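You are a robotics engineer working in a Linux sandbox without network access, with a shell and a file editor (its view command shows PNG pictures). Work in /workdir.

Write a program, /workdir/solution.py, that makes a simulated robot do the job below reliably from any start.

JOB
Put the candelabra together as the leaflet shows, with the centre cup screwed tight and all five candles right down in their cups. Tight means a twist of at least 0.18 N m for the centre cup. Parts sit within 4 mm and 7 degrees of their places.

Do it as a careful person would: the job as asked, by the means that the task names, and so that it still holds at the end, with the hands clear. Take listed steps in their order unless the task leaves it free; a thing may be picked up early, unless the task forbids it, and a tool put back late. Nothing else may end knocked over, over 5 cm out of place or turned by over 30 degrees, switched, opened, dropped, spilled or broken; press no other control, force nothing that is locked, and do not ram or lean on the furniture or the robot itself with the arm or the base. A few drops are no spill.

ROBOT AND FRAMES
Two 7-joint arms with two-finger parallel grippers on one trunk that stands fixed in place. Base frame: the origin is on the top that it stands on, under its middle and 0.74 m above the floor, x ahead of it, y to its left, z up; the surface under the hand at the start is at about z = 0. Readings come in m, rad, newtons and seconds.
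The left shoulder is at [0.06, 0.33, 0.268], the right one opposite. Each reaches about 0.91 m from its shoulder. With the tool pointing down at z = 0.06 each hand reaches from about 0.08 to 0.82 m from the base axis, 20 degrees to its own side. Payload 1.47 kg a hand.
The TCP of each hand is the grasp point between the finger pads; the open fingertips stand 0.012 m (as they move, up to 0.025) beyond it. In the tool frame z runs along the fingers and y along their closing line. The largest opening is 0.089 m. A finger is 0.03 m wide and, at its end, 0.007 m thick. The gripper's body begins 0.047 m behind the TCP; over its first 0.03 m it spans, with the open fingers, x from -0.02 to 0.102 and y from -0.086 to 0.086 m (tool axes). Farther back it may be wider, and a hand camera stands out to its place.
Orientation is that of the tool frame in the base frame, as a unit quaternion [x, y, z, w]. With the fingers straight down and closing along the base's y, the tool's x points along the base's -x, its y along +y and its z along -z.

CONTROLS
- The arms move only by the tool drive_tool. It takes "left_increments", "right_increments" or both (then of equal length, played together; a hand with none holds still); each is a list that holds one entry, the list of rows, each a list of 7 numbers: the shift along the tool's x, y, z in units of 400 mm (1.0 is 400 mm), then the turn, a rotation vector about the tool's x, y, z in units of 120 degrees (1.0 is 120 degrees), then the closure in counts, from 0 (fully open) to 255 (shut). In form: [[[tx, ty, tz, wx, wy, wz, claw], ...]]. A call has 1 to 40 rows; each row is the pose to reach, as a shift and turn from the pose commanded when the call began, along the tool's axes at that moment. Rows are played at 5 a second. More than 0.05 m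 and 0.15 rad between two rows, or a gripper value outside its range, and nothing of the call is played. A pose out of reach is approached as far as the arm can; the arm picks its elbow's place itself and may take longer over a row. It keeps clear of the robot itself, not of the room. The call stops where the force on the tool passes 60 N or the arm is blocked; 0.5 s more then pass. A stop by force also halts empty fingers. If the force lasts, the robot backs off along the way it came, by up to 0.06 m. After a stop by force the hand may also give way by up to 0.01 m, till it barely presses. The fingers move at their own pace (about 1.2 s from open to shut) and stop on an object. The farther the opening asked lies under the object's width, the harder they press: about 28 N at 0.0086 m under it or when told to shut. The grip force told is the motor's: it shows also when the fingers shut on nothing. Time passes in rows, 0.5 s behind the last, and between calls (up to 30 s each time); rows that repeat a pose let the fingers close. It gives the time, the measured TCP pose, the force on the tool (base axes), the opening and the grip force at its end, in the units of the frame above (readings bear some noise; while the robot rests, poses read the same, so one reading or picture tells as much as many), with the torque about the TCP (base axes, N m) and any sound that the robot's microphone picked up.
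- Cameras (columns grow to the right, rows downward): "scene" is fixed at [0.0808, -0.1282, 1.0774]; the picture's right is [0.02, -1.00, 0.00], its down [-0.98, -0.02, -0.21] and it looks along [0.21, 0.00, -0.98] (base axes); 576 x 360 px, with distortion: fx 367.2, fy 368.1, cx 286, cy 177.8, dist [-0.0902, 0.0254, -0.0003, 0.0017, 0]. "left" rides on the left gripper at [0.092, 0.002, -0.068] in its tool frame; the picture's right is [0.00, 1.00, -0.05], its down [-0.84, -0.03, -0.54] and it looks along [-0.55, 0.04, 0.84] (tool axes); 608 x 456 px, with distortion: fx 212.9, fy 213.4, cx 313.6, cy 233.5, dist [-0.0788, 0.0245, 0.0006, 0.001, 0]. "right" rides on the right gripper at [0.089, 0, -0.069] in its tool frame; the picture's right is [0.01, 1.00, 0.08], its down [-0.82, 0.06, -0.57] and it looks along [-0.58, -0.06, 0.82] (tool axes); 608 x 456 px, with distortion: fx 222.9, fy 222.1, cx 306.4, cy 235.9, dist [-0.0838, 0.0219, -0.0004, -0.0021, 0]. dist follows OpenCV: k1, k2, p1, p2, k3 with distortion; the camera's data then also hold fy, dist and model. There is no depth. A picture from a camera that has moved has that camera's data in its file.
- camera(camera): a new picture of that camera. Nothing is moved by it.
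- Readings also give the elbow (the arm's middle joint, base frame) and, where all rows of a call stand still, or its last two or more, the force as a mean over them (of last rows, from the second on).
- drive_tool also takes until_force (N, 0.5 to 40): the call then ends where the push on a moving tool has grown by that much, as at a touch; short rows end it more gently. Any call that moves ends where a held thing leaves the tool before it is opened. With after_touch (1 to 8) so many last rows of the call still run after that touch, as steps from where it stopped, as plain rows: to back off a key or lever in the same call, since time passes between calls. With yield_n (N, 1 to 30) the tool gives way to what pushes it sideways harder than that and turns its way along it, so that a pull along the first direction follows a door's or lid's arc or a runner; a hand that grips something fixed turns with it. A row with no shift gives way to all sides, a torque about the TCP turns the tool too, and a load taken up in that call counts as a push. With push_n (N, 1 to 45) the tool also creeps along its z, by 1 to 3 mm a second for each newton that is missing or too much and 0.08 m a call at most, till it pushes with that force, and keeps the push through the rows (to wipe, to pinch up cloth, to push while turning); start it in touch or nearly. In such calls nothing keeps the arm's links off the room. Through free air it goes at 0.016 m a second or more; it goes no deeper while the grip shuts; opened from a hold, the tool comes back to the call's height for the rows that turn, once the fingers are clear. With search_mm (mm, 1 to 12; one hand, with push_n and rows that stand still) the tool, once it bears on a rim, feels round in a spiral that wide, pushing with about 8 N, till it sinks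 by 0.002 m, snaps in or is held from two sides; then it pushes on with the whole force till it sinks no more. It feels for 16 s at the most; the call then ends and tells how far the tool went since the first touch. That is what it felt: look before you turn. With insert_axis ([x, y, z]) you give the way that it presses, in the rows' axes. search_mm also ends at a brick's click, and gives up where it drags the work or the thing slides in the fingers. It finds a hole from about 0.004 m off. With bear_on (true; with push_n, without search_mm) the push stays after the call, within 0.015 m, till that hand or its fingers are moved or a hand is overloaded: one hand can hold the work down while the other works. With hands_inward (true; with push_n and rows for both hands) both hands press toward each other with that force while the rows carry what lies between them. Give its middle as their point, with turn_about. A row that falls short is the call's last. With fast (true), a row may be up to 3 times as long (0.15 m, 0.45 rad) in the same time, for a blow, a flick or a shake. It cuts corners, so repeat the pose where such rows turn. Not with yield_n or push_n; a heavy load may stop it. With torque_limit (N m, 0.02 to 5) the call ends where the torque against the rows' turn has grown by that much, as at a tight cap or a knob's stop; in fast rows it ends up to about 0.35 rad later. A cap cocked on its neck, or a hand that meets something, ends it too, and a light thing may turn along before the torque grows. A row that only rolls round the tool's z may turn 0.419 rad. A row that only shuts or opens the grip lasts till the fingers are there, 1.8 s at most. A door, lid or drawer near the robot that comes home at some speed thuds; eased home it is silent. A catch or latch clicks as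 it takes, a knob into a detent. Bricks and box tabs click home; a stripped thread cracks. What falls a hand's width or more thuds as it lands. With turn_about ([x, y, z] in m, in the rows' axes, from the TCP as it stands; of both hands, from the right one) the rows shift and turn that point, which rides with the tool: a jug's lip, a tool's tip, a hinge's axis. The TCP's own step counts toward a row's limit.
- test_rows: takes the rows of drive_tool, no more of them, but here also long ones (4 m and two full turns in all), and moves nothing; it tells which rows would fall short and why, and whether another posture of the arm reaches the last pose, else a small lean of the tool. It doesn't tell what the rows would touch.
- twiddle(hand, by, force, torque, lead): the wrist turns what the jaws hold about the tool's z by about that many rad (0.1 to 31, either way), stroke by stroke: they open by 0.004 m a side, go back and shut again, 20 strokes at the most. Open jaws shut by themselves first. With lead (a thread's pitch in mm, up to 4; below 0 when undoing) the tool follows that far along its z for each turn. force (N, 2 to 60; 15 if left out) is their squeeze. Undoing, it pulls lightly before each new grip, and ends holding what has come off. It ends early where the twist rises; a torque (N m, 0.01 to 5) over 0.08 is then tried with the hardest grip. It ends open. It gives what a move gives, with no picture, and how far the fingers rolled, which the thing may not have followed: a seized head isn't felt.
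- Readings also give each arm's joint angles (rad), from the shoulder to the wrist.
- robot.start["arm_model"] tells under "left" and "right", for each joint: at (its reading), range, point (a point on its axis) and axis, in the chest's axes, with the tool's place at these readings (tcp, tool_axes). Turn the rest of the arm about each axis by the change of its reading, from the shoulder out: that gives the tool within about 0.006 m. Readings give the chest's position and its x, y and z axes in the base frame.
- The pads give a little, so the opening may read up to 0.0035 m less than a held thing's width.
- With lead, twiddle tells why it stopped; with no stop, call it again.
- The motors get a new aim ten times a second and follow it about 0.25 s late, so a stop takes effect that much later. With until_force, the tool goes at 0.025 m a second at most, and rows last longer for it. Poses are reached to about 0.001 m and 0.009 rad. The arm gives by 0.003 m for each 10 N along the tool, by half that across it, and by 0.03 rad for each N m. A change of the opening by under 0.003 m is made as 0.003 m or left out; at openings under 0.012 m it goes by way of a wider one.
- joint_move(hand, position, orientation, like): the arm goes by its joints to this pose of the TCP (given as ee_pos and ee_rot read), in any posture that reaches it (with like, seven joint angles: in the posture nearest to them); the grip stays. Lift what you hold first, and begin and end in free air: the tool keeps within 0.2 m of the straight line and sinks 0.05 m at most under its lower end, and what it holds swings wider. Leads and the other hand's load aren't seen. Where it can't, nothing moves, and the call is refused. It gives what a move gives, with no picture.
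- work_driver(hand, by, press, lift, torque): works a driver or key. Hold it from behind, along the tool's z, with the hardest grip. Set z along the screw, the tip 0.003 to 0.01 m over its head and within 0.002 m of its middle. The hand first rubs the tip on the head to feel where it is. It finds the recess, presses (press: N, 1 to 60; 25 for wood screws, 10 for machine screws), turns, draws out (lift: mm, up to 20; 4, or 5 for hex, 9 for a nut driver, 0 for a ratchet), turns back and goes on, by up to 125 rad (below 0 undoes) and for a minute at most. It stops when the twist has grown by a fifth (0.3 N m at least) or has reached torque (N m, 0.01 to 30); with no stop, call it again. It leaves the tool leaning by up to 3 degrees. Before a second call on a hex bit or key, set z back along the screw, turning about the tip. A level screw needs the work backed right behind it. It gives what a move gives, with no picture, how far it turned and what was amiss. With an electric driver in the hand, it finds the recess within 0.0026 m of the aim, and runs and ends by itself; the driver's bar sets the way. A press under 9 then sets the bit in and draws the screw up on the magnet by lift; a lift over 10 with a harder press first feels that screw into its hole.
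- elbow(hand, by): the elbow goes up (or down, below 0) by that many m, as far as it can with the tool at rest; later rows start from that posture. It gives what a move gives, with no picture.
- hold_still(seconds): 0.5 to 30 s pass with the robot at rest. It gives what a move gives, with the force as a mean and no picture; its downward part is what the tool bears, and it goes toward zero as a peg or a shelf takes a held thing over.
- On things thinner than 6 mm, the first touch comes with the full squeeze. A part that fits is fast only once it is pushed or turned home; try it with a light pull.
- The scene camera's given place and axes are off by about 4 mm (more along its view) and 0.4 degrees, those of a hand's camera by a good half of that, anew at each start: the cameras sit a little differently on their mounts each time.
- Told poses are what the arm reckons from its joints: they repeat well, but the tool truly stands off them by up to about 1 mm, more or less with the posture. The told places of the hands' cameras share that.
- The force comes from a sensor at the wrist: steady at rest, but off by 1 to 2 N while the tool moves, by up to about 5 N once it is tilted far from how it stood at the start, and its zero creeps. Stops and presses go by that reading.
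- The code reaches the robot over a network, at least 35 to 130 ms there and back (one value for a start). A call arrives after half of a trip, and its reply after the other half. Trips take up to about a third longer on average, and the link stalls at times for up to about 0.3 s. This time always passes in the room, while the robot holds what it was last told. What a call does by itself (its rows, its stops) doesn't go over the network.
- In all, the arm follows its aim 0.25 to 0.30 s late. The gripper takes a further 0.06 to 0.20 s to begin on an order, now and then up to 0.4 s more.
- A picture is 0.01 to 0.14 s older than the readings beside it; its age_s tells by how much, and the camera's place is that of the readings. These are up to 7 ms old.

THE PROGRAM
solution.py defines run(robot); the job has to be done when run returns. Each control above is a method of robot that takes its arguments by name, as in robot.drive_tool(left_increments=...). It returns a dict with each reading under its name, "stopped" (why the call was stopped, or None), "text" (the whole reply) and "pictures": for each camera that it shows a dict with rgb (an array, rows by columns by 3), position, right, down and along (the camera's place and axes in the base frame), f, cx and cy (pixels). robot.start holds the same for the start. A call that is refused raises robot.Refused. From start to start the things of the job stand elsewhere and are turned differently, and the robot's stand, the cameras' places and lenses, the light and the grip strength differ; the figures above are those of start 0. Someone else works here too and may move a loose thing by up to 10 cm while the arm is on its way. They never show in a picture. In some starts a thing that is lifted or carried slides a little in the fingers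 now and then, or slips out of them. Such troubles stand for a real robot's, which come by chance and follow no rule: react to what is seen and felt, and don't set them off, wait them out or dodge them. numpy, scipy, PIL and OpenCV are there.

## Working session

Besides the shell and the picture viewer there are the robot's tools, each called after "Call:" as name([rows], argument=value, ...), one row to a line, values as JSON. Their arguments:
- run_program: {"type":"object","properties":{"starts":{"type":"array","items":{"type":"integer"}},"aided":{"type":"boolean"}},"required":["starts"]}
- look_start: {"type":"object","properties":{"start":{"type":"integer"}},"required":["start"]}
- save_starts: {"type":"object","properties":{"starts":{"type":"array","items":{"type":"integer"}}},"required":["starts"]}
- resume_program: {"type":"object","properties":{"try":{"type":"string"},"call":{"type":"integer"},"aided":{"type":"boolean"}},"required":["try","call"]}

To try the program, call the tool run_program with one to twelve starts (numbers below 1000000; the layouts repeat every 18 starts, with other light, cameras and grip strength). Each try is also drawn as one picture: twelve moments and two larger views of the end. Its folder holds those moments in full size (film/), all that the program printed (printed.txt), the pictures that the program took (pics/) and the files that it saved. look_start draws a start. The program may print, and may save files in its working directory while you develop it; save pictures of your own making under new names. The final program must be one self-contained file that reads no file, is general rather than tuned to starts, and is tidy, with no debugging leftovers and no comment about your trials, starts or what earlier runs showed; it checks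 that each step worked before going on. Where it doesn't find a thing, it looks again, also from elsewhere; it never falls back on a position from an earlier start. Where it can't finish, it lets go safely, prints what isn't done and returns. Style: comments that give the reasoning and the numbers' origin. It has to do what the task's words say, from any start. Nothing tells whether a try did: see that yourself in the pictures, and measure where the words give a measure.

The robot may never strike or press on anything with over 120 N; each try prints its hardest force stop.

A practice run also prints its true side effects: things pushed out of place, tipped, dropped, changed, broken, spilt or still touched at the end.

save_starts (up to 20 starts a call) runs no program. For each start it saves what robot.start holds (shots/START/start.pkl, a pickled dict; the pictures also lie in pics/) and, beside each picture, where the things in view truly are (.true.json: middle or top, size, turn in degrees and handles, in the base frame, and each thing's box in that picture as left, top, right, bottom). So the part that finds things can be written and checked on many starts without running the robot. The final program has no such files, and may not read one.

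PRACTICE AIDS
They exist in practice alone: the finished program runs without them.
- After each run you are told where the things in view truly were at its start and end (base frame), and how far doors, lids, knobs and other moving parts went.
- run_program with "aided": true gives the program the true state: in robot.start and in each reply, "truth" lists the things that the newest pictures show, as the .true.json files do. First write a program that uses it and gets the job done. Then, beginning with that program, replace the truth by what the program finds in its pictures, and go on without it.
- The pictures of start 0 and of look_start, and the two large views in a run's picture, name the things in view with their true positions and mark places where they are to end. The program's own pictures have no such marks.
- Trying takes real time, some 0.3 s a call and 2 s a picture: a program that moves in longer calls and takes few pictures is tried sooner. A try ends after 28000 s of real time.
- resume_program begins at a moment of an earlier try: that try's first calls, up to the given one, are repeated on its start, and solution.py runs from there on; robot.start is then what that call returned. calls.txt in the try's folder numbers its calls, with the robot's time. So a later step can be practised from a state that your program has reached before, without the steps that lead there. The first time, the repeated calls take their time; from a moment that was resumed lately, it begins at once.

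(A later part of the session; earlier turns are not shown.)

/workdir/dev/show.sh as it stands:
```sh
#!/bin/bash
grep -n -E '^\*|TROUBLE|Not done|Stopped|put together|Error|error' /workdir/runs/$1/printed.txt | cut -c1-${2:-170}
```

Call:
run_program(starts=[2016,2017,2018,2019,2020,2021,2022,2023,2024,2025,2026,2027])

```text
start 2016: the program ran to its end; ended at 1392 s after 575 calls; force stops 0; side effects: none; picture: runs/059_start2016/film.png
truly, at the start (base frame, m): long branch middle [0.542, -0.089, 0.021], turned -79.0 degrees; spacer bead middle [0.355, -0.292, 0.011], turned 14.0 degrees; short branch middle [0.596, -0.434, 0.021], turned 168.0 degrees; drip pan middle [0.24, 0.102, 0.005], turned -178.0 degrees; drip pan middle [0.284, -0.046, 0.005], turned 91.0 degrees; drip pan middle [0.232, -0.263, 0.005], turned 28.0 degrees; drip pan middle [0.223, 0.01, 0.005], turned 157.0 degrees; red candle middle [0.269, -0.376, 0.054], turned -132.0 degrees; red candle middle [0.278, -0.436, 0.054], turned -47.0 degrees; red candle middle [0.287, -0.495, 0.054], turned -4.0 degrees; red candle middle [0.333, -0.397, 0.054], turned -71.0 degrees; red candle middle [0.342, -0.456, 0.054], turned -164.0 degrees; centre cup middle [0.399, 0.139, 0.016], turned -124.0 degrees; candelabra foot middle [0.37, -0.183, 0.08], turned -91.0 degrees; candle holder block middle [0.307, -0.431, 0.012], turned -81.0 degrees; leaflet middle [0.684, 0.095, 0.132], turned -91.0 degrees
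truly, at the end (base frame, m): long branch middle [0.372, -0.181, 0.115], turned 177.0 degrees; spacer bead middle [0.372, -0.181, 0.121], turned -124.0 degrees; short branch middle [0.372, -0.181, 0.153], turned -95.0 degrees; drip pan middle [0.365, -0.266, 0.156], turned -116.0 degrees; drip pan middle [0.487, -0.188, 0.118], turned -25.0 degrees; drip pan middle [0.257, -0.175, 0.118], turned 160.0 degrees; drip pan middle [0.38, -0.096, 0.156], turned 129.0 degrees; red candle middle [0.486, -0.187, 0.167], turned -90.0 degrees; red candle middle [0.38, -0.096, 0.204], turned 37.0 degrees; red candle middle [0.372, -0.181, 0.224], turned 84.0 degrees; red candle middle [0.257, -0.174, 0.166], turned 150.0 degrees; red candle middle [0.364, -0.266, 0.205], turned -147.0 degrees; centre cup middle [0.372, -0.181, 0.171], turned 106.0 degrees; candle holder block middle [0.307, -0.431, 0.012], turned -81.0 degrees
The candelabra is put together.

start 2017: the program ran to its end; ended at 1293 s after 558 calls; force stops 0; side effects: none; picture: runs/059_start2017/film.png
truly, at the start (base frame, m): long branch middle [0.406, 0.362, 0.012], turned 90.0 degrees; spacer bead middle [0.327, 0.246, 0.002], turned -15.0 degrees; short branch middle [0.521, -0.105, 0.012], turned 83.0 degrees; drip pan middle [0.141, 0.132, -0.004], turned 13.0 degrees; drip pan middle [0.255, 0.38, -0.004], turned -89.0 degrees; drip pan middle [0.143, 0.053, -0.004], turned -86.0 degrees; drip pan middle [0.473, 0.095, -0.004], turned -18.0 degrees; red candle middle [0.233, -0.109, 0.045], turned 75.0 degrees; red candle middle [0.248, -0.167, 0.045], turned 12.0 degrees; red candle middle [0.263, -0.225, 0.045], turned -95.0 degrees; red candle middle [0.299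, -0.123, 0.045], turned -119.0 degrees; red candle middle [0.314, -0.181, 0.045], turned 124.0 degrees; centre cup middle [0.232, -0.018, 0.007], turned -87.0 degrees; candle holder block middle [0.277, -0.16, 0.003], turned -75.0 degrees; candelabra foot middle [0.321, 0.108, 0.071], turned -84.0 degrees; leaflet middle [0.561, 0.416, 0.123], turned -83.0 degrees
truly, at the end (base frame, m): long branch middle [0.32, 0.107, 0.106], turned 96.0 degrees; spacer bead middle [0.32, 0.106, 0.112], turned -77.0 degrees; short branch middle [0.32, 0.106, 0.144], turned 6.0 degrees; drip pan middle [0.307, 0.221, 0.109], turned -46.0 degrees; drip pan middle [0.234, 0.097, 0.147], turned -38.0 degrees; drip pan middle [0.404, 0.115, 0.147], turned 141.0 degrees; drip pan middle [0.332, -0.008, 0.109], turned -152.0 degrees; red candle middle [0.308, 0.221, 0.158], turned 101.0 degrees; red candle middle [0.405, 0.115, 0.196], turned -3.0 degrees; red candle middle [0.32, 0.106, 0.216], turned -159.0 degrees; red candle middle [0.331, -0.008, 0.158], turned 19.0 degrees; red candle middle [0.236, 0.097, 0.196], turned -118.0 degrees; centre cup middle [0.319, 0.106, 0.162], turned -138.0 degrees; leaflet middle [0.561, 0.416, 0.123], turned -83.0 degrees; candle holder block middle [0.277, -0.16, 0.003], turned -75.0 degrees; wax taper tin middle [0.704, -0.235, 0.057], turned -114.0 degrees
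The candelabra is put together.

start 2018: the program ran to its end; ended at 1204 s after 512 calls; force stops 0; side effects: none; picture: runs/059_start2018/film.png
truly, at the start (base frame, m): long branch middle [0.692, 0.24, 0.017], turned 36.0 degrees; spacer bead middle [0.339, 0.421, 0.007], turned 84.0 degrees; short branch middle [0.438, -0.061, 0.017], turned -117.0 degrees; drip pan middle [0.365, 0.301, 0.001], turned -35.0 degrees; drip pan middle [0.678, 0.423, 0.001], turned -50.0 degrees; drip pan middle [0.478, 0.375, 0.001], turned -128.0 degrees; drip pan middle [0.517, 0.525, 0.001], turned -81.0 degrees; red candle middle [0.189, 0.086, 0.05], turned -179.0 degrees; red candle middle [0.145, 0.046, 0.05], turned 1.0 degrees; red candle middle [0.101, 0.005, 0.05], turned -79.0 degrees; red candle middle [0.208, 0.022, 0.05], turned -17.0 degrees; red candle middle [0.164, -0.019, 0.05], turned 22.0 degrees; centre cup middle [0.305, 0.127, 0.013], turned 112.0 degrees; candelabra foot middle [0.411, 0.167, 0.077], turned -166.0 degrees; candle holder block middle [0.165, 0.024, 0.008], turned -138.0 degrees
truly, at the end (base frame, m): long branch middle [0.412, 0.165, 0.112], turned -167.0 degrees; spacer bead middle [0.412, 0.165, 0.118], turned 74.0 degrees; short branch middle [0.412, 0.165, 0.15], turned -77.0 degrees; drip pan middle [0.524, 0.191, 0.114], turned -25.0 degrees; drip pan middle [0.431, 0.082, 0.152], turned -83.0 degrees; drip pan middle [0.3, 0.139, 0.114], turned 155.0 degrees; drip pan middle [0.394, 0.248, 0.152], turned -135.0 degrees; red candle middle [0.525, 0.191, 0.163], turned 33.0 degrees; red candle middle [0.431, 0.082, 0.201], turned 148.0 degrees; red candle middle [0.413, 0.165, 0.221],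 turned -82.0 degrees; red candle middle [0.3, 0.139, 0.163], turned -49.0 degrees; red candle middle [0.394, 0.248, 0.201], turned 95.0 degrees; centre cup middle [0.412, 0.165, 0.168], turned 163.0 degrees; wax taper tin middle [0.299, -0.346, 0.062], turned -94.0 degrees; silver polish tin middle [0.255, -0.444, 0.047], turned -95.0 degrees
The candelabra is put together.

start 2019: the program ran to its end; ended at 1976 s after 831 calls; force stops 0; side effects: none; picture: runs/059_start2019/film.png
truly, at the start (base frame, m): long branch middle [0.458, -0.06, 0.02], turned -103.0 degrees; spacer bead middle [0.384, -0.415, 0.01], turned -106.0 degrees; short branch middle [0.513, -0.501, 0.02], turned -3.0 degrees; drip pan middle [0.176, -0.284, 0.004], turned 102.0 degrees; drip pan middle [0.161, -0.067, 0.004], turned -29.0 degrees; drip pan middle [0.227, -0.104, 0.004], turned -137.0 degrees; drip pan middle [0.368, 0.081, 0.004], turned -125.0 degrees; red candle middle [0.23, -0.471, 0.053], turned 113.0 degrees; red candle middle [0.212, -0.528, 0.053], turned 134.0 degrees; red candle middle [0.193, -0.585, 0.053], turned 4.0 degrees; red candle middle [0.278, -0.518, 0.053], turned 59.0 degrees; red candle middle [0.26, -0.575, 0.053], turned 133.0 degrees; centre cup middle [0.268, -0.398, 0.022], turned -101.0 degrees; leaflet middle [0.608, -0.018, 0.131], turned -96.0 degrees; candelabra foot middle [0.334, -0.261, 0.08], turned -151.0 degrees; candle holder block middle [0.24, -0.537, 0.011], turned -108.0 degrees
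truly, at the end (base frame, m): long branch middle [0.335, -0.26, 0.115], turned -152.0 degrees; spacer bead middle [0.334, -0.26, 0.121], turned -120.0 degrees; short branch middle [0.335, -0.26, 0.153], turned 118.0 degrees; drip pan middle [0.436, -0.206, 0.117], turned 175.0 degrees; drip pan middle [0.374, -0.335, 0.155], turned 92.0 degrees; drip pan middle [0.234, -0.314, 0.117], turned 49.0 degrees; drip pan middle [0.295, -0.185, 0.155], turned -11.0 degrees; red candle middle [0.437, -0.206, 0.166], turned -107.0 degrees; red candle middle [0.374, -0.335, 0.204], turned -61.0 degrees; red candle middle [0.335, -0.26, 0.224], turned 166.0 degrees; red candle middle [0.234, -0.314, 0.166], turned 177.0 degrees; red candle middle [0.296, -0.185, 0.204], turned -154.0 degrees; centre cup middle [0.334, -0.26, 0.171], turned -8.0 degrees; candle holder block middle [0.24, -0.537, 0.011], turned -108.0 degrees
The candelabra is put together.

start 2020: the program ran to its end; ended at 1123 s after 464 calls; force stops 0; side effects: none; picture: runs/059_start2020/film.png
truly, at the start (base frame, m): long branch middle [0.546, 0.1, 0.02], turned 59.0 degrees; spacer bead middle [0.562, -0.118, 0.01], turned 119.0 degrees; short branch middle [0.322, -0.117, 0.02], turned -133.0 degrees; drip pan middle [0.519, 0.22, 0.005], turned 72.0 degrees; drip pan middle [0.279, 0.221, 0.005], turned -86.0 degrees; drip pan middle [0.667, 0.272, 0.005], turned -52.0 degrees; drip pan middle [0.548, 0.396, 0.005], turned -3.0 degrees; red candle middle [0.227, 0.103, 0.053], turned 32.0 degrees; red candle middle [0.181, 0.065, 0.053], turned -21.0 degrees; red candle middle [0.135, 0.027, 0.053], turned 121.0 degrees; red candle middle [0.242, 0.038, 0.053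], turned -19.0 degrees; red candle middle [0.196, 0.0, 0.053], turned 37.0 degrees; centre cup middle [0.29, 0.125, 0.022], turned -122.0 degrees; candelabra foot middle [0.437, 0.132, 0.08], turned -97.0 degrees; candle holder block middle [0.2, 0.042, 0.011], turned -141.0 degrees; wax taper tin middle [0.326, -0.322, 0.065], turned -156.0 degrees
truly, at the end (base frame, m): long branch middle [0.435, 0.132, 0.115], turned -99.0 degrees; spacer bead middle [0.435, 0.133, 0.121], turned 66.0 degrees; short branch middle [0.436, 0.132, 0.153], turned 171.0 degrees; drip pan middle [0.417, 0.018, 0.118], turned -72.0 degrees; drip pan middle [0.453, 0.246, 0.118], turned -49.0 degrees; drip pan middle [0.519, 0.118, 0.156], turned 163.0 degrees; drip pan middle [0.352, 0.145, 0.156], turned -56.0 degrees; red candle middle [0.418, 0.019, 0.166], turned 136.0 degrees; red candle middle [0.518, 0.119, 0.205], turned 105.0 degrees; red candle middle [0.435, 0.132, 0.224], turned -45.0 degrees; red candle middle [0.453, 0.246, 0.166], turned -143.0 degrees; red candle middle [0.352, 0.145, 0.204], turned 90.0 degrees; centre cup middle [0.435, 0.132, 0.171], turned -19.0 degrees; wax taper tin middle [0.326, -0.322, 0.065], turned -156.0 degrees; silver polish tin middle [0.184, -0.47, 0.05], turned -101.0 degrees
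The candelabra is put together.

start 2021: the program ran to its end; ended at 1160 s after 490 calls; force stops 0; side effects: none; picture: runs/059_start2021/film.png
truly, at the start (base frame, m): long branch middle [0.599, 0.157, 0.015], turned 44.0 degrees; spacer bead middle [0.385, 0.225, 0.005], turned 91.0 degrees; short branch middle [0.403, -0.141, 0.015], turned 67.0 degrees; drip pan middle [0.204, 0.233, -0.001], turned -156.0 degrees; drip pan middle [0.433, 0.049, -0.001], turned 130.0 degrees; drip pan middle [0.474, 0.256, -0.001], turned -135.0 degrees; drip pan middle [0.455, 0.165, -0.001], turned 88.0 degrees; red candle middle [0.198, -0.054, 0.048], turned -37.0 degrees; red candle middle [0.161, -0.101, 0.048], turned -159.0 degrees; red candle middle [0.123, -0.148, 0.048], turned -179.0 degrees; red candle middle [0.226, -0.115, 0.048], turned 140.0 degrees; red candle middle [0.189, -0.162, 0.048], turned 6.0 degrees; centre cup middle [0.319, -0.063, 0.017], turned -112.0 degrees; candelabra foot middle [0.325, 0.072, 0.074], turned -91.0 degrees; leaflet middle [0.725, 0.056, 0.126], turned -135.0 degrees; candle holder block middle [0.184, -0.12, 0.006], turned -128.0 degrees
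truly, at the end (base frame, m): long branch middle [0.325, 0.071, 0.11], turned 179.0 degrees; spacer bead middle [0.324, 0.072, 0.116], turned 68.0 degrees; short branch middle [0.325, 0.072, 0.148], turned 89.0 degrees; drip pan middle [0.323, -0.013, 0.15], turned -44.0 degrees; drip pan middle [0.44, 0.07, 0.112], turned -144.0 degrees; drip pan middle [0.326, 0.157, 0.15], turned -135.0 degrees; drip pan middle [0.209, 0.073, 0.112], turned -113.0 degrees; red candle middle [0.44, 0.069, 0.161], turned -83.0 degrees; red candle middle [0.324, -0.014, 0.199], turned 110.0 degrees; red candle middle [0.325, 0.072, 0.219], turned 66.0 degrees; red candle middle [0.211, 0.072, 0.161], turned -131.0 degrees; red candle middle [0.327, 0.157, 0.199], turned 51.0 degrees; centre cup middle [0.325, 0.072, 0.166], turned 62.0 degrees; wax taper tin middle [0.261, -0.414, 0.06], turned -110.0 degrees; silver polish tin middle [0.241, -0.525, 0.045], turned -162.0 degrees
The candelabra is put together.

start 2022: the program ran to its end; ended at 1183 s after 502 calls; force stops 0; side effects: none; picture: runs/059_start2022/film.png
truly, at the start (base frame, m): long branch middle [0.67, 0.14, 0.012], turned -133.0 degrees; spacer bead middle [0.558, 0.243, 0.002], turned -90.0 degrees; short branch middle [0.363, -0.254, 0.012], turned 103.0 degrees; drip pan middle [0.405, 0.291, -0.003], turned 85.0 degrees; drip pan middle [0.539, 0.384, -0.003], turned -92.0 degrees; drip pan middle [0.263, 0.199, -0.003], turned 70.0 degrees; drip pan middle [0.468, -0.119, -0.003], turned -167.0 degrees; red candle middle [0.198, 0.014, 0.045], turned -59.0 degrees; red candle middle [0.148, -0.018, 0.045], turned -50.0 degrees; red candle middle [0.097, -0.051, 0.045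], turned 149.0 degrees; red candle middle [0.206, -0.052, 0.045], turned 152.0 degrees; red candle middle [0.155, -0.085, 0.045], turned 36.0 degrees; centre cup middle [0.218, 0.086, 0.008], turned 158.0 degrees; candelabra foot middle [0.393, 0.087, 0.072], turned -105.0 degrees; candle holder block middle [0.164, -0.043, 0.003], turned -147.0 degrees; wax taper tin middle [0.332, -0.41, 0.057], turned -104.0 degrees
truly, at the end (base frame, m): long branch middle [0.398, 0.085, 0.107], turned 74.0 degrees; spacer bead middle [0.398, 0.086, 0.113], turned -38.0 degrees; short branch middle [0.398, 0.086, 0.145], turned 165.0 degrees; drip pan middle [0.367, -0.026, 0.11], turned -83.0 degrees; drip pan middle [0.316, 0.108, 0.148], turned -129.0 degrees; drip pan middle [0.429, 0.197, 0.11], turned 100.0 degrees; drip pan middle [0.48, 0.064, 0.148], turned 178.0 degrees; red candle middle [0.429, 0.196, 0.158], turned 152.0 degrees; red candle middle [0.48, 0.063, 0.196], turned 23.0 degrees; red candle middle [0.398, 0.086, 0.216], turned -47.0 degrees; red candle middle [0.367, -0.025, 0.158], turned 114.0 degrees; red candle middle [0.316, 0.108, 0.196], turned -1.0 degrees; centre cup middle [0.398, 0.086, 0.163], turned -32.0 degrees; wax taper tin middle [0.332, -0.41, 0.057], turned -104.0 degrees; silver polish tin middle [0.209, -0.455, 0.042], turned 171.0 degrees
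The candelabra is put together.

start 2023: the program ran to its end; ended at 2514 s after 1191 calls; force stops 0; side effects: none; picture: runs/059_start2023/film.png
truly, at the start (base frame, m): long branch middle [0.473, 0.219, 0.016], turned -132.0 degrees; spacer bead middle [0.538, 0.377, 0.006], turned 32.0 degrees; short branch middle [0.258, -0.051, 0.016], turned 71.0 degrees; drip pan middle [0.453, 0.031, 0.0], turned 152.0 degrees; drip pan middle [0.255, 0.501, 0.0], turned 136.0 degrees; drip pan middle [0.447, 0.338, 0.0], turned -128.0 degrees; drip pan middle [0.365, 0.281, 0.0], turned -56.0 degrees; red candle middle [0.102, 0.203, 0.049], turned -133.0 degrees; red candle middle [0.069, 0.153, 0.049], turned -131.0 degrees; red candle middle [0.037, 0.102, 0.049], turned 179.0 degrees; red candle middle [0.136, 0.145, 0.049], turned -178.0 degrees; red candle middle [0.104, 0.095, 0.049], turned 79.0 degrees; centre cup middle [0.243, 0.265, 0.018], turned -94.0 degrees; candelabra foot middle [0.298, 0.182, 0.076], turned -162.0 degrees; leaflet middle [0.702, 0.256, 0.128], turned -128.0 degrees; candle holder block middle [0.095, 0.136, 0.007], turned -123.0 degrees
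truly, at the end (base frame, m): long branch middle [0.296, 0.179, 0.111], turned -74.0 degrees; spacer bead middle [0.296, 0.179, 0.117], turned -150.0 degrees; short branch middle [0.296, 0.179, 0.149], turned -163.0 degrees; drip pan middle [0.377, 0.204, 0.151], turned -123.0 degrees; drip pan middle [0.215, 0.153, 0.151], turned 92.0 degrees; drip pan middle [0.328, 0.068, 0.113], turned 180.0 degrees; drip pan middle [0.264, 0.289, 0.113], turned 15.0 degrees; red candle middle [0.328, 0.068, 0.162], turned -97.0 degrees; red candle middle [0.214, 0.153, 0.2], turned 113.0 degrees; red candle middle [0.296, 0.179, 0.22], turned -74.0 degrees; red candle middle [0.263, 0.289, 0.162], turned 24.0 degrees; red candle middle [0.377, 0.204, 0.2], turned -38.0 degrees; centre cup middle [0.296, 0.179, 0.167], turned 9.0 degrees; wax taper tin middle [0.301, -0.365, 0.061], turned -80.0 degrees; silver polish tin middle [0.203, -0.43, 0.046], turned -114.0 degrees
The candelabra is put together.

start 2024: the program ran to its end; ended at 1335 s after 549 calls; force stops 0; side effects: none; picture: runs/059_start2024/film.png
truly, at the start (base frame, m): long branch middle [0.477, 0.19, 0.016], turned -95.0 degrees; spacer bead middle [0.077, -0.06, 0.006], turned 62.0 degrees; short branch middle [0.571, -0.275, 0.016], turned 130.0 degrees; drip pan middle [0.188, -0.052, 0.001], turned 19.0 degrees; drip pan middle [0.358, -0.038, 0.001], turned -116.0 degrees; drip pan middle [0.607, -0.137, 0.001], turned -104.0 degrees; drip pan middle [0.358, 0.117, 0.001], turned -112.0 degrees; red candle middle [0.253, -0.29, 0.049], turned 27.0 degrees; red candle middle [0.226, -0.344, 0.049], turned 67.0 degrees; red candle middle [0.199, -0.398, 0.049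], turned -75.0 degrees; red candle middle [0.293, -0.344, 0.049], turned -72.0 degrees; red candle middle [0.266, -0.398, 0.049], turned -26.0 degrees; centre cup middle [0.433, -0.279, 0.012], turned 59.0 degrees; leaflet middle [0.666, 0.158, 0.128], turned -84.0 degrees; candelabra foot middle [0.387, -0.156, 0.076], turned -135.0 degrees; candle holder block middle [0.253, -0.357, 0.007], turned -117.0 degrees
truly, at the end (base frame, m): long branch middle [0.384, -0.156, 0.111], turned 45.0 degrees; spacer bead middle [0.385, -0.156, 0.117], turned 107.0 degrees; short branch middle [0.385, -0.156, 0.149], turned 136.0 degrees; drip pan middle [0.446, -0.215, 0.152], turned 156.0 degrees; drip pan middle [0.303, -0.238, 0.114], turned 64.0 degrees; drip pan middle [0.465, -0.073, 0.114], turned 54.0 degrees; drip pan middle [0.324, -0.097, 0.152], turned -92.0 degrees; red candle middle [0.303, -0.238, 0.162], turned 23.0 degrees; red candle middle [0.445, -0.214, 0.201], turned 136.0 degrees; red candle middle [0.385, -0.155, 0.22], turned 16.0 degrees; red candle middle [0.464, -0.074, 0.162], turned 19.0 degrees; red candle middle [0.324, -0.097, 0.2], turned -53.0 degrees; centre cup middle [0.384, -0.156, 0.167], turned 173.0 degrees; candle holder block middle [0.253, -0.357, 0.007], turned -117.0 degrees
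The candelabra is put together.

start 2025: the program ran to its end; ended at 1113 s after 493 calls; force stops 0; side effects: none; picture: runs/059_start2025/film.png
truly, at the start (base frame, m): long branch middle [0.466, -0.055, 0.015], turned 2.0 degrees; spacer bead middle [0.265, 0.199, 0.005], turned -25.0 degrees; short branch middle [0.562, 0.256, 0.015], turned 56.0 degrees; drip pan middle [0.175, 0.156, -0.001], turned -162.0 degrees; drip pan middle [0.28, 0.368, -0.001], turned -171.0 degrees; drip pan middle [0.425, 0.382, -0.001], turned -42.0 degrees; drip pan middle [0.377, 0.227, -0.001], turned -124.0 degrees; red candle middle [0.176, -0.046, 0.048], turned -104.0 degrees; red candle middle [0.152, -0.101, 0.048], turned -107.0 degrees; red candle middle [0.128, -0.156, 0.048], turned -37.0 degrees; red candle middle [0.219, -0.097, 0.048], turned -10.0 degrees; red candle middle [0.195, -0.152, 0.048], turned -37.0 degrees; centre cup middle [0.258, 0.046, 0.011], turned 146.0 degrees; candelabra foot middle [0.353, 0.121, 0.075], turned -119.0 degrees; wax taper tin middle [0.372, -0.335, 0.06], turned -170.0 degrees; candle holder block middle [0.179, -0.113, 0.006], turned -114.0 degrees
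truly, at the end (base frame, m): long branch middle [0.352, 0.122, 0.11], turned 58.0 degrees; spacer bead middle [0.352, 0.122, 0.116], turned -79.0 degrees; short branch middle [0.352, 0.122, 0.148], turned 149.0 degrees; drip pan middle [0.291, 0.025, 0.112], turned 143.0 degrees; drip pan middle [0.425, 0.079, 0.15], turned 68.0 degrees; drip pan middle [0.279, 0.165, 0.15], turned -73.0 degrees; drip pan middle [0.412, 0.22, 0.112], turned 135.0 degrees; red candle middle [0.413, 0.22, 0.161], turned -22.0 degrees; red candle middle [0.425, 0.079, 0.199], turned -113.0 degrees; red candle middle [0.352, 0.121, 0.219], turned -113.0 degrees; red candle middle [0.29, 0.025, 0.161], turned 69.0 degrees; red candle middle [0.279, 0.165, 0.199], turned -135.0 degrees; centre cup middle [0.352, 0.122, 0.166], turned 104.0 degrees; wax taper tin middle [0.372, -0.335, 0.06], turned -170.0 degrees; silver polish tin middle [0.237, -0.528, 0.045], turned -71.0 degrees
The candelabra is put together.

start 2026: the program ran to its end; ended at 1196 s after 512 calls; force stops 0; side effects: none; picture: runs/059_start2026/film.png
truly, at the start (base frame, m): long branch middle [0.55, 0.266, 0.017], turned -124.0 degrees; spacer bead middle [0.195, 0.0, 0.007], turned -54.0 degrees; short branch middle [0.512, -0.011, 0.017], turned 129.0 degrees; drip pan middle [0.235, 0.275, 0.002], turned 73.0 degrees; drip pan middle [0.405, 0.382, 0.002], turned -155.0 degrees; drip pan middle [0.485, 0.548, 0.002], turned 114.0 degrees; drip pan middle [0.59, 0.483, 0.002], turned 71.0 degrees; red candle middle [0.129, 0.177, 0.05], turned 85.0 degrees; red candle middle [0.082, 0.139, 0.05], turned -134.0 degrees; red candle middle [0.035, 0.102, 0.05], turned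 128.0 degrees; red candle middle [0.143, 0.111, 0.05], turned -5.0 degrees; red candle middle [0.096, 0.073, 0.05], turned 87.0 degrees; centre cup middle [0.347, 0.038, 0.019], turned -131.0 degrees; candelabra foot middle [0.368, 0.195, 0.077], turned -113.0 degrees; candle holder block middle [0.1, 0.116, 0.008], turned -141.0 degrees; leaflet middle [0.732, 0.184, 0.129], turned -136.0 degrees
truly, at the end (base frame, m): long branch middle [0.367, 0.194, 0.112], turned -23.0 degrees; spacer bead middle [0.367, 0.194, 0.118], turned -9.0 degrees; short branch middle [0.367, 0.194, 0.15], turned -113.0 degrees; drip pan middle [0.473, 0.15, 0.115], turned -130.0 degrees; drip pan middle [0.261, 0.24, 0.115], turned 159.0 degrees; drip pan middle [0.333, 0.117, 0.153], turned 90.0 degrees; drip pan middle [0.401, 0.272, 0.153], turned 93.0 degrees; red candle middle [0.261, 0.239, 0.163], turned 40.0 degrees; red candle middle [0.4, 0.273, 0.201], turned 90.0 degrees; red candle middle [0.366, 0.194, 0.221], turned 148.0 degrees; red candle middle [0.473, 0.15, 0.163], turned -117.0 degrees; red candle middle [0.333, 0.116, 0.201], turned 86.0 degrees; centre cup middle [0.367, 0.194, 0.168], turned -40.0 degrees; silver polish tin middle [0.285, -0.441, 0.047], turned 172.0 degrees; wax taper tin middle [0.364, -0.346, 0.062], turned -132.0 degrees
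The candelabra is put together.

start 2027: the program ran to its end; ended at 1019 s after 430 calls; force stops 0; side effects: none; picture: runs/059_start2027/film.png
truly, at the start (base frame, m): long branch middle [0.538, 0.135, 0.019], turned -123.0 degrees; spacer bead middle [0.284, 0.275, 0.009], turned -78.0 degrees; short branch middle [0.41, -0.132, 0.019], turned -178.0 degrees; drip pan middle [0.353, 0.307, 0.003], turned -149.0 degrees; drip pan middle [0.508, 0.323, 0.003], turned -35.0 degrees; drip pan middle [0.435, 0.149, 0.003], turned 130.0 degrees; drip pan middle [0.467, 0.252, 0.003], turned 84.0 degrees; red candle middle [0.13, -0.061, 0.052], turned 77.0 degrees; red candle middle [0.093, -0.108, 0.052], turned 124.0 degrees; red candle middle [0.056, -0.155, 0.052], turned 155.0 degrees; red candle middle [0.159, -0.122, 0.052], turned -55.0 degrees; red candle middle [0.122, -0.169, 0.052], turned -61.0 degrees; centre cup middle [0.225, 0.026, 0.021], turned -106.0 degrees; leaflet middle [0.7, 0.026, 0.131], turned -134.0 degrees; candelabra foot middle [0.335, 0.094, 0.079], turned -102.0 degrees
truly, at the end (base frame, m): long branch middle [0.336, 0.095, 0.114], turned -13.0 degrees; spacer bead middle [0.336, 0.095, 0.12], turned 44.0 degrees; short branch middle [0.336, 0.095, 0.152], turned 77.0 degrees; drip pan middle [0.356, 0.178, 0.154], turned -5.0 degrees; drip pan middle [0.317, 0.013, 0.154], turned -71.0 degrees; drip pan middle [0.224, 0.121, 0.116], turned -85.0 degrees; drip pan middle [0.448, 0.069, 0.116], turned 4.0 degrees; red candle middle [0.225, 0.12, 0.165], turned -3.0 degrees; red candle middle [0.355, 0.179, 0.203], turned 178.0 degrees; red candle middle [0.336, 0.093, 0.223], turned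 -173.0 degrees; red candle middle [0.448, 0.069, 0.165], turned -21.0 degrees; red candle middle [0.316, 0.013, 0.203], turned -6.0 degrees; centre cup middle [0.336, 0.095, 0.17], turned 170.0 degrees; wax taper tin middle [0.214, -0.418, 0.064], turned -84.0 degrees; silver polish tin middle [0.19, -0.544, 0.049], turned -173.0 degrees; candle holder block middle [0.117, -0.127, 0.01], turned -128.0 degrees
The candelabra is put together.
```

```bash
cd /workdir && cat dev/pattern.py; python3 dev/pattern.py runs/059_start2023 | cut -c1-400; python3 dev/pattern.py runs/059_start2019 | cut -c1-400; head -5 runs/059_start2023/calls.txt | cut -c1-300
```

```text
import sys
for d in sys.argv[1:]:
    L=[l.split() for l in open(d+'/calls.txt')]
    s='';t0=0
    for l in L:
        t=float(l[1]); k=l[3]; c={'camera':'C','joint_move':'.','drive_tool':'d','twiddle':'W','test_rows':'\n[%s %ds]T'%(l[0],t)}.get(k,'?')
        if k=='drive_tool' and t-t0>5.2: c='D'
        s+=c; t0=t
    print(d); print(s)
runs/059_start2023
CC.C.C...C.C.C.C..C.C....C...C.C.C.C..C.C.C.C.C.C..C.C.C.C.C.dDd.....C.C.C.C...C..C...C....CD......Cdd
[103 217s]Td...CddddD..Cdd
[119 257s]Td....CddddD..Cdd
[136 301s]T
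[137 301s]Td...CddddD...Cd..dC..C...dC.C...C..C.C...C....CD.C...C..C.C.C..C..C....C....CD.....Cddddddd....C.C..C.C..C.C....CD....Cdd
[259 588s]Td.C.C.ddDddCD...Cdd
[279 652s]Td........Cddddd.......Cdd
[305 704s]Td..C.C.ddddCD.......Cdd
[329 756s]Td..C.C.DddddCd.....Cdd
[352 801s]Td..C..C.dddWWddCd.dd..dddddddddddddddddCd....Cdd
[401 975s]Td.....C.C.DdddCd....Cdd
[425 1020s]Td....C.C.DddCD......Cdd
[449 1068s]Td...C.C.DddCD.Cdd
[467 1108s]Td.........Cddddd.......Cdd
[494 1161s]Td..C.C.DddCD...Cdd
[513 1199s]Td.....C.C.dDDdddCD.....CdddDDdd..dC.C..C.C.C.C..C...C..CD..dC...C.C.C.C.C.C...C..CD..C...C..C.C.C.C..C...C..CD..C...C..C.C.C.C..C...C..CD..C...C..C.C.C.C..C...C..CD..CddddDdd....C...dC.C.C.C.C.C...C..CD..C...C..C.C.C.C..C...C..CD..C...C..C.C.C.C..C...C..CD..C...C..C.C.C.C..C...C..CD..C...C..C.C.C.C..C...C..CD..C...C..C.C.C.C..C...C..CD..CdddD....Cdddd...C...dC.C.C....C.......C.C..C.CD.
[905 2144s]Td..C.C.dDDdddCd......Cdd
[930 2196s]Td...C..C.dDDdddCD...Cdd
[954 2250s]Td......Cddddd..Cdd
[973 2284s]Td.....C.C.DDDdddCD..dC...dC...C.C.C.C....C.C.CD.....C.Cddd...Cddddd.C.Cdd
[1047 2444s]Td....C.C.dDDddddC..dC.C....C..
runs/059_start2019
CC....C..C.C.........C.C.C..C.C.C.C.C.C.....C.C.C.......C.......C.C.C.C..C..C.C.dDd......C..C..C.C.C..C.C.CD...Cdd
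[115 262s]Td.....CddddD.......dC.......dC.C.C..C.C..C.......C....CD.C....C.C.C..C.C..C.......C....CD......Cddddddd..dC.C..C.C.C.....C..CD......Cd.....C.......dC.C.C..C.C.C......C....CD.Cdd
[293 716s]Td....Cddddd......Cdd
[314 758s]Td..dd....dC.......dC.C......C...C..C.C.C....CD.Cdd
[365 878s]Td..C.C.ddddddCD....Cdd
[388 934s]Td....Cddddd.....Cdd
[408 975s]Td....C.C.DddCD......Cdd
[432 1027s]Td...Cddddd.......Cdd
[453 1067s]Td..C.C.DddddCD.....Cdd
[476 1129s]Td.....CddddD..Cdd
[494 1163s]Td.C.C.dddddWWddCd...dd.dddddddddddddddddCD....Cdd
[544 1353s]Td...C.C.DddCd....Cdd
[565 1395s]Td....C.C.DddCD.......Cdd
[590 1452s]Td..C..C.ddddCd...Cdd
[611 1497s]Td.C.C.DddCD.....Cdd
[631 1542s]Td......Cddddd...Cdd
[651 1574s]Td.C.C.dDDDdddCD..C.Cdd
[674 1630s]Td....Cddddd......Cdd
[695 1669s]Td....C.C.dDDDdddCD.....Cdd
[722 1733s]Td......Cddddd.Cdd
[740 1767s]Td..C.C.dDDDdddCd..Cdd
[762 1814s]Td....C.C.dDDDdddCD...Cdd
[787 1877s]Td.....Cddddd...Cdd
[806 1910s]Td.C.C.dDDDddddC.dC.C..C..
1 0.1 s camera
2 0.1 s camera
3 3.1 s joint_move
4 3.1 s camera
5 6.7 s joint_move
```

View /workdir/runs/059_start2023/film.png

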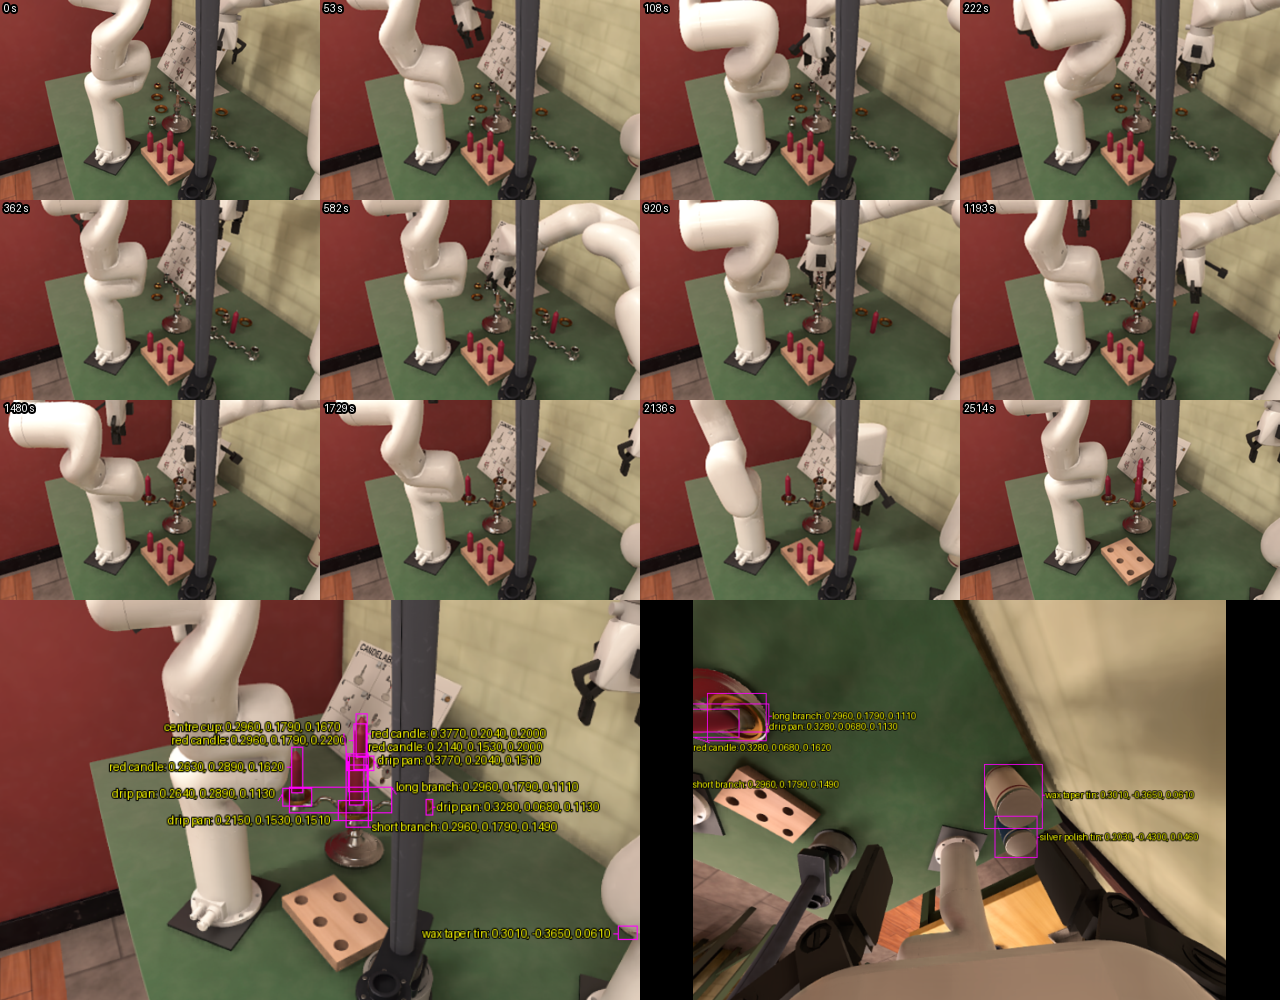

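```bash
cd /workdir && cat dev/pics.py; sed -n '528,545p' runs/059_start2023/calls.txt | tr '\n' ';'; echo; awk '$4=="camera"{c=$1} $4=="drive_tool"{n++; if(n==3) print c; next} {n=0}' runs/059_start2023/calls.txt | tr '\n' ' '; ls runs/059_start2023/pics | head -8; cat runs/059_start2023/pics/$(ls runs/059_start2023/pics | grep json | sed -n 100p) | cut -c1-1500
```

```text
import sys,glob,cv2,numpy as np,os
d=sys.argv[1]; want=[int(a) for a in sys.argv[2:]]
calls=[int(l.split()[0]) for l in open(d+'/calls.txt') if 'camera' in l]
P=sorted([p for p in glob.glob(d+'/pics/*.png') if not os.path.basename(p).startswith('000')],key=lambda p:int(os.path.basename(p).split('_')[0]))
assert len(P)==len(calls),(len(P),len(calls))
ims=[]
for c in want:
    im=cv2.imread(P[calls.index(c)]); cv2.putText(im,'%d %s'%(c,os.path.basename(P[calls.index(c)])),(5,20),0,0.6,(0,255,255),2); ims.append(im)
while len(ims)%3: ims.append(0*ims[0])
cv2.imwrite('view/pics.png',np.vstack([np.hstack(ims[i:i+3]) for i in range(0,len(ims),3)]))
528 1233.7 s drive_tool;529 1235.3 s drive_tool;530 1235.3 s camera;531 1246.3 s drive_tool;532 1249.1 s joint_move;533 1251.7 s joint_move;534 1254.9 s joint_move;535 1256.0 s joint_move;536 1257.0 s joint_move;537 1257.0 s camera;538 1260.6 s drive_tool;539 1262.2 s drive_tool;540 1264.5 s drive_tool;541 1272.5 s drive_tool;542 1331.5 s drive_tool;543 1332.9 s drive_tool;544 1334.4 s drive_tool;545 1336.2 s joint_move;
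60 108 125 142 221 264 289 311 335 359 368 410 433 456 478 500 522 537 680 853 862 911 938 962 982 1028 1035 1055 000_left.json
000_left.png
000_right.json
000_right.png
000_scene.json
000_scene.png
001_left.json
001_left.png
{"position": [0.58, 0.2188, 0.401], "right": [0.0412, -0.9991, -0.0074], "down": [-0.8347, -0.0385, 0.5493], "along": [-0.5492, -0.0164, -0.8355], "f": 284.8, "cx": 303.8, "cy": 218.8, "fy": 284.2, "dist": [-0.1132, 0.0127, -0.0, 0.0004, 0], "model": "radial", "age_s": 0.04}
```

```bash
cd /workdir && python3 dev/pics.py runs/059_start2023 537 680 853 862 $(awk '$4=="camera" && $1>868 && $1<906{print $1}' runs/059_start2023/calls.txt | sed -n '2p;$p'); sed -n '545,548p;676,692p;848,872p;895,906p' runs/059_start2023/calls.txt | tr '\n' ';' | sed 's/ s / /g; s/drive_tool/d/g; s/joint_move/j/g'; wc -l runs/059_start2023/calls.txt
```

```text
545 1336.2 j;546 1338.8 j;547 1340.5 d;548 1340.5 camera;676 1605.2 camera;677 1623.8 d;678 1628.0 j;679 1629.1 j;680 1629.1 camera;681 1632.9 d;682 1634.5 d;683 1636.3 d;684 1637.3 d;685 1659.2 d;686 1660.8 d;687 1662.3 d;688 1663.5 j;689 1665.3 j;690 1667.1 j;691 1669.6 j;692 1669.7 camera;848 2003.8 j;849 2003.8 camera;850 2022.2 d;851 2025.9 j;852 2026.7 j;853 2026.8 camera;854 2030.6 d;855 2032.1 d;856 2034.6 d;857 2042.4 d;858 2047.9 j;859 2049.7 j;860 2051.0 j;861 2052.1 j;862 2052.2 camera;863 2053.4 d;864 2057.2 d;865 2058.6 d;866 2060.2 d;867 2062.0 j;868 2063.3 j;869 2065.9 j;870 2065.9 camera;871 2068.9 j;872 2070.5 j;895 2117.4 j;896 2120.2 j;897 2120.4 camera;898 2123.4 j;899 2123.5 camera;900 2136.4 d;901 2138.3 j;902 2138.3 camera;903 2142.0 d;904 2143.5 d;905 2144.0 test_rows;906 2145.5 d;1077 runs/059_start2023/calls.txt
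```

View /workdir/view/pics.png

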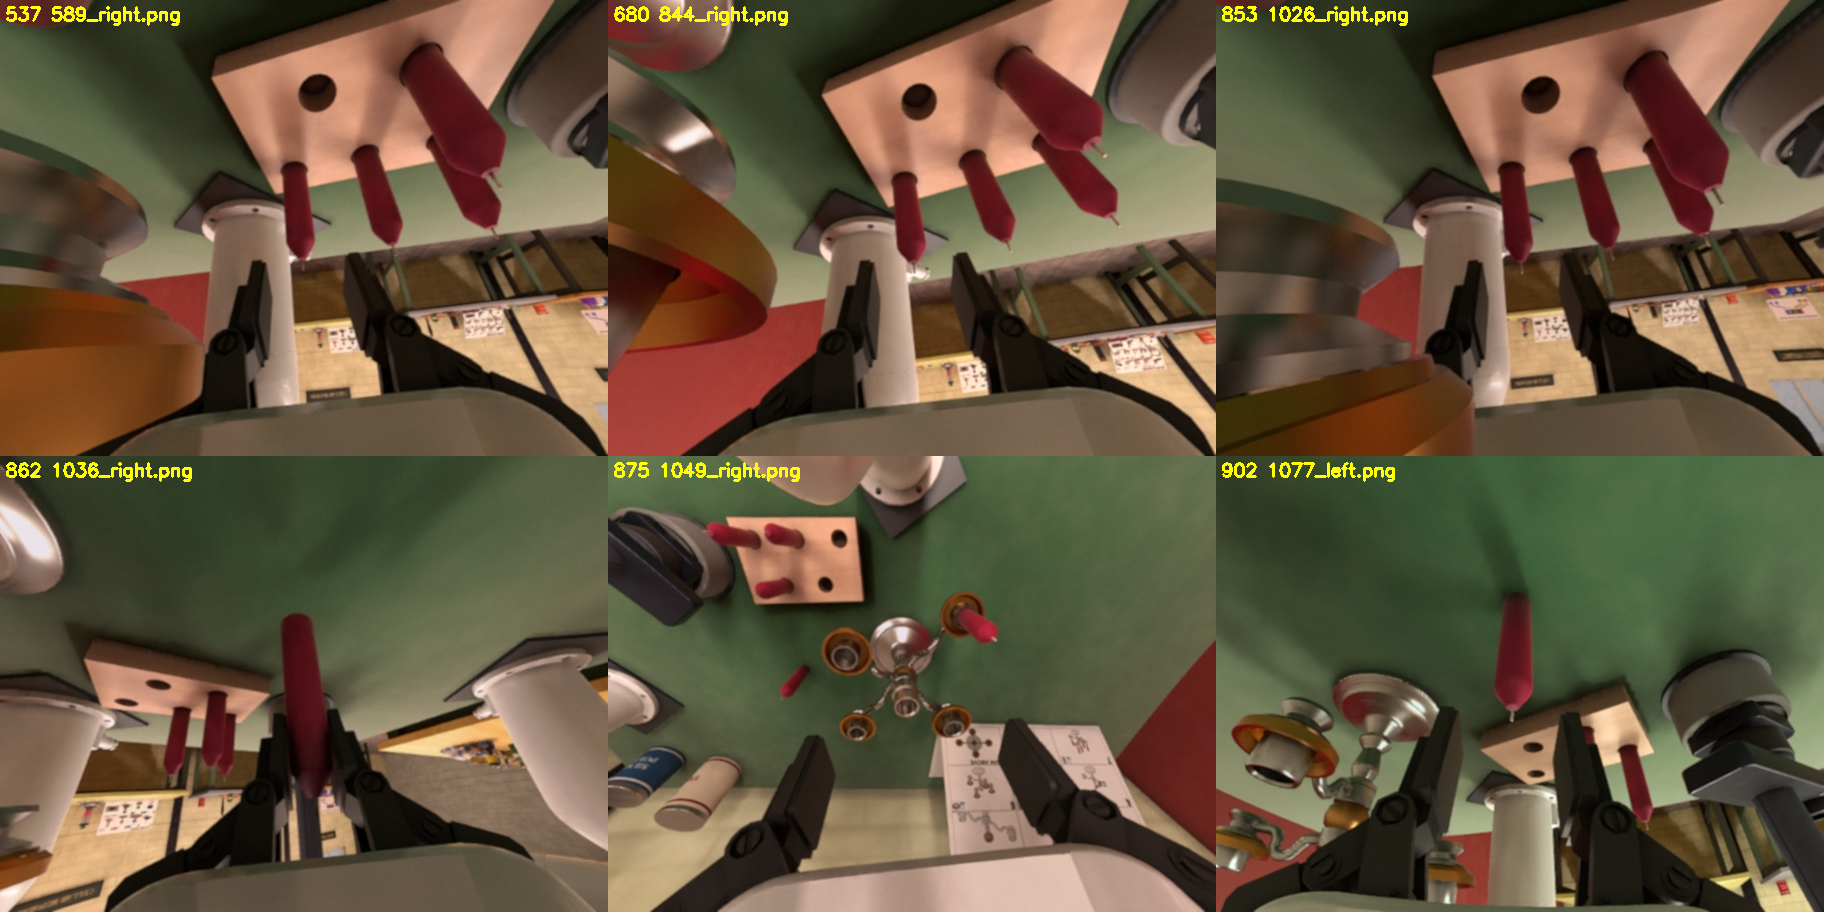

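```bash
cd /workdir && for d in runs/*; do n=${d##*start}; if [ $((n%18)) -eq 7 ] && [ -f $d/log.pkl ]; then echo $d $(wc -l < $d/calls.txt); fi; done | tail -8; dev/show.sh 053_start1033 | grep -v "track\|sight_held\|lower\|gauge\|====" | cut -c1-170 | tail -40; cat dev/build.sh
```

```text
runs/013_start25 28
runs/021_start7 679
runs/027_start7 706
runs/033_start205 574
runs/044_start403 639
runs/051_start1015 656
runs/053_start1033 582
54:* candidates foot [0.53, 0.2, 0.2, 0.15] (0.7s)
55:* find foot err [-0.9 -0.4  0. ] yaw -18.0 tilt 0.0/0 (1.6s)
69:* sight_post err [-0.4  0.2  1.8] yaw 9.5 tilt 0.0/0 (0.8s)
70:* sight_post err [-0.6  0.2  1.1] yaw 3.8 tilt 0.0/0 (0.8s)
94:* sight_post err [-0.4 -0.   0. ] yaw -0.2 tilt 0.0/0 (1.6s)
95:* calibrate left [ 0.74 -2.13 -0.59] [-0.11  0.32 -0.41] right [ 0.8   3.7  -3.51] [ 0.29  0.1  -0.19] level -5.0 foot err [-0.4 -0.   0. ] yaw -0.2 tilt 0.0/0 (11.2s)
96:* candidates long branch [0.47, 0.18, 0.14, 0.15] (19.1s)
97:* candidates short branch [0.48, 0.17, 0.16, 0.1] (15.0s)
98:* candidates drip pan [0.88, 0.85, 0.85, 0.83, 0.69, 0.7, 0.68] (1.1s)
99:* candidates bead [0.73, 0.47, 0.57, 0.52] (3.4s)
100:* candidates candle [0.72, 0.71, 0.71, 0.67, 0.6, -0.06, -0.08, -0.1] (5.5s)
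101:* candidates centre cup [0.45, 0.26, 0.13, 0.42] (8.8s)
114:* identify centre cup 0.63 err [-0.4 -0.2  0.5] tilt 0.0/0 (6.4s)
115:* find long branch err [-1.7 -0.2  0.5] yaw 0.9 tilt 0.0/0; short branch err [-1.3 -1.7  0.5] yaw 1.2 tilt 0.0/0; drip pan err [ 0.1 -1.1  0.5] tilt 0.0/0; drip pan e
116:* rehearse [0.31, 0.07, 0.09, 10.48, 0.47, 0.12, 0.07, 0.41, 1.33, 1.44, 0.18, 0.44, 1.1] reach [0.06, 0.06, 0.06, 0.06, 0.05, 0.16, 0.08, 0.05, 0.05, 0.47, 0.12, 0.0
117:* rehearse [0.31, 0.07, 0.09, 10.67, 0.44, 0.12, 0.07, 0.41, 1.34, 10.73, 0.45, 1.29, 0.86] reach [0.06, 0.06, 0.06, 0.06, 0.1, 0.04, 0.08, 0.05, 0.13, 0.05, 0.46, 0.
119:* plan #3 centre cup right slant -0 cost 0.88 from [ 0.24  0.26 -0.  ]/0 to [ 0.38  0.   -0.  ]/0 carry (4.3s)
141:* plan #8 candle right slant -12 cost 0.92 from [ 0.14  0.14 -0.  ]/0 to [ 0.42 -0.08 -0.  ]/0 carry (10.0s)
160:* plan #9 candle right slant -41 cost 2.14 from [ 0.1  0.2 -0. ]/0 to [ 0.34 -0.04 -0.  ]/0 carry (8.1s)
184:* plan #0 long branch right slant -0 cost 0.43 from [ 0.47  0.22 -0.  ]/0 to [0.3  0.18 0.09]/0 fit (1.1s)
214:* plan #1 bead left slant -0 cost 0.96 from [ 0.54  0.38 -0.  ]/0 to [ 0.5  -0.04 -0.  ]/0 carry (7.3s)
235:* plan #1 bead right slant -0 cost 0.23 from [ 0.5  -0.04 -0.  ]/0 to [0.3  0.18 0.11]/0 fit (2.1s)
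267:* plan #2 short branch left slant 12 cost 1.36 from [ 0.26 -0.05 -0.  ]/0 to [0.3  0.18 0.13]/0 fit (7.8s)
300:* plan #3 centre cup right slant -0 cost 0.32 from [ 0.38  0.   -0.  ]/0 to [0.3  0.18 0.14]/0 fit (1.6s)
360:* plan #4 drip pan right slant -0 cost 0.83 from [ 0.36  0.28 -0.  ]/0 to [0.26 0.29 0.11]/0 fit (2.3s)
388:* plan #5 drip pan left slant -12 cost 0.56 from [ 0.45  0.34 -0.  ]/0 to [0.33 0.07 0.11]/0 fit (2.5s)
418:* plan #6 drip pan right slant -0 cost 0.21 from [ 0.45  0.03 -0.  ]/0 to [0.22 0.15 0.15]/0 fit (2.8s)
447:* plan #7 drip pan left slant -32 cost 1.55 from [ 0.26  0.5  -0.  ]/0 to [ 0.46  0.04 -0.  ]/0 carry (8.5s)
468:* plan #7 drip pan right slant -0 cost 0.25 from [ 0.46  0.04 -0.  ]/0 to [0.38 0.21 0.15]/0 fit (3.0s)
500:* plan #8 candle right slant 12 cost 0.59 from [ 0.42 -0.08 -0.  ]/0 to [0.26 0.29 0.11]/0 fit (3.0s)
531:* plan #9 candle right slant -0 cost 0.19 from [ 0.34 -0.04 -0.  ]/0 to [0.33 0.07 0.11]/0 fit (3.2s)
559:* plan #10 candle right slant 12 cost 1.03 from [ 0.1   0.09 -0.  ]/0 to [0.21 0.16 0.15]/0 fit (2.4s)
589:* plan #11 candle right slant 52 cost 1.88 from [ 0.07  0.15 -0.  ]/0 to [ 0.3  -0.04 -0.  ]/0 carry (9.1s)
614:* plan #11 candle left slant -0 cost 0.15 from [ 0.3  -0.04 -0.  ]/0 to [0.38 0.2  0.15]/0 fit (2.8s)
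650:* plan #12 candle right slant 32 cost 2.24 from [ 0.03  0.1  -0.  ]/0 to [ 0.38  0.   -0.  ]/0 carry (8.2s)
673:* plan #12 candle right slant -0 cost 0.11 from [ 0.38  0.   -0.  ]/0 to [0.3  0.18 0.17]/0 fit (2.7s)
725:The candelabra is put together.
#!/bin/bash
cd /workdir; cat src/p[1-9]*.py dev/log.py > solution.py; python3 -c "
import solution"
```

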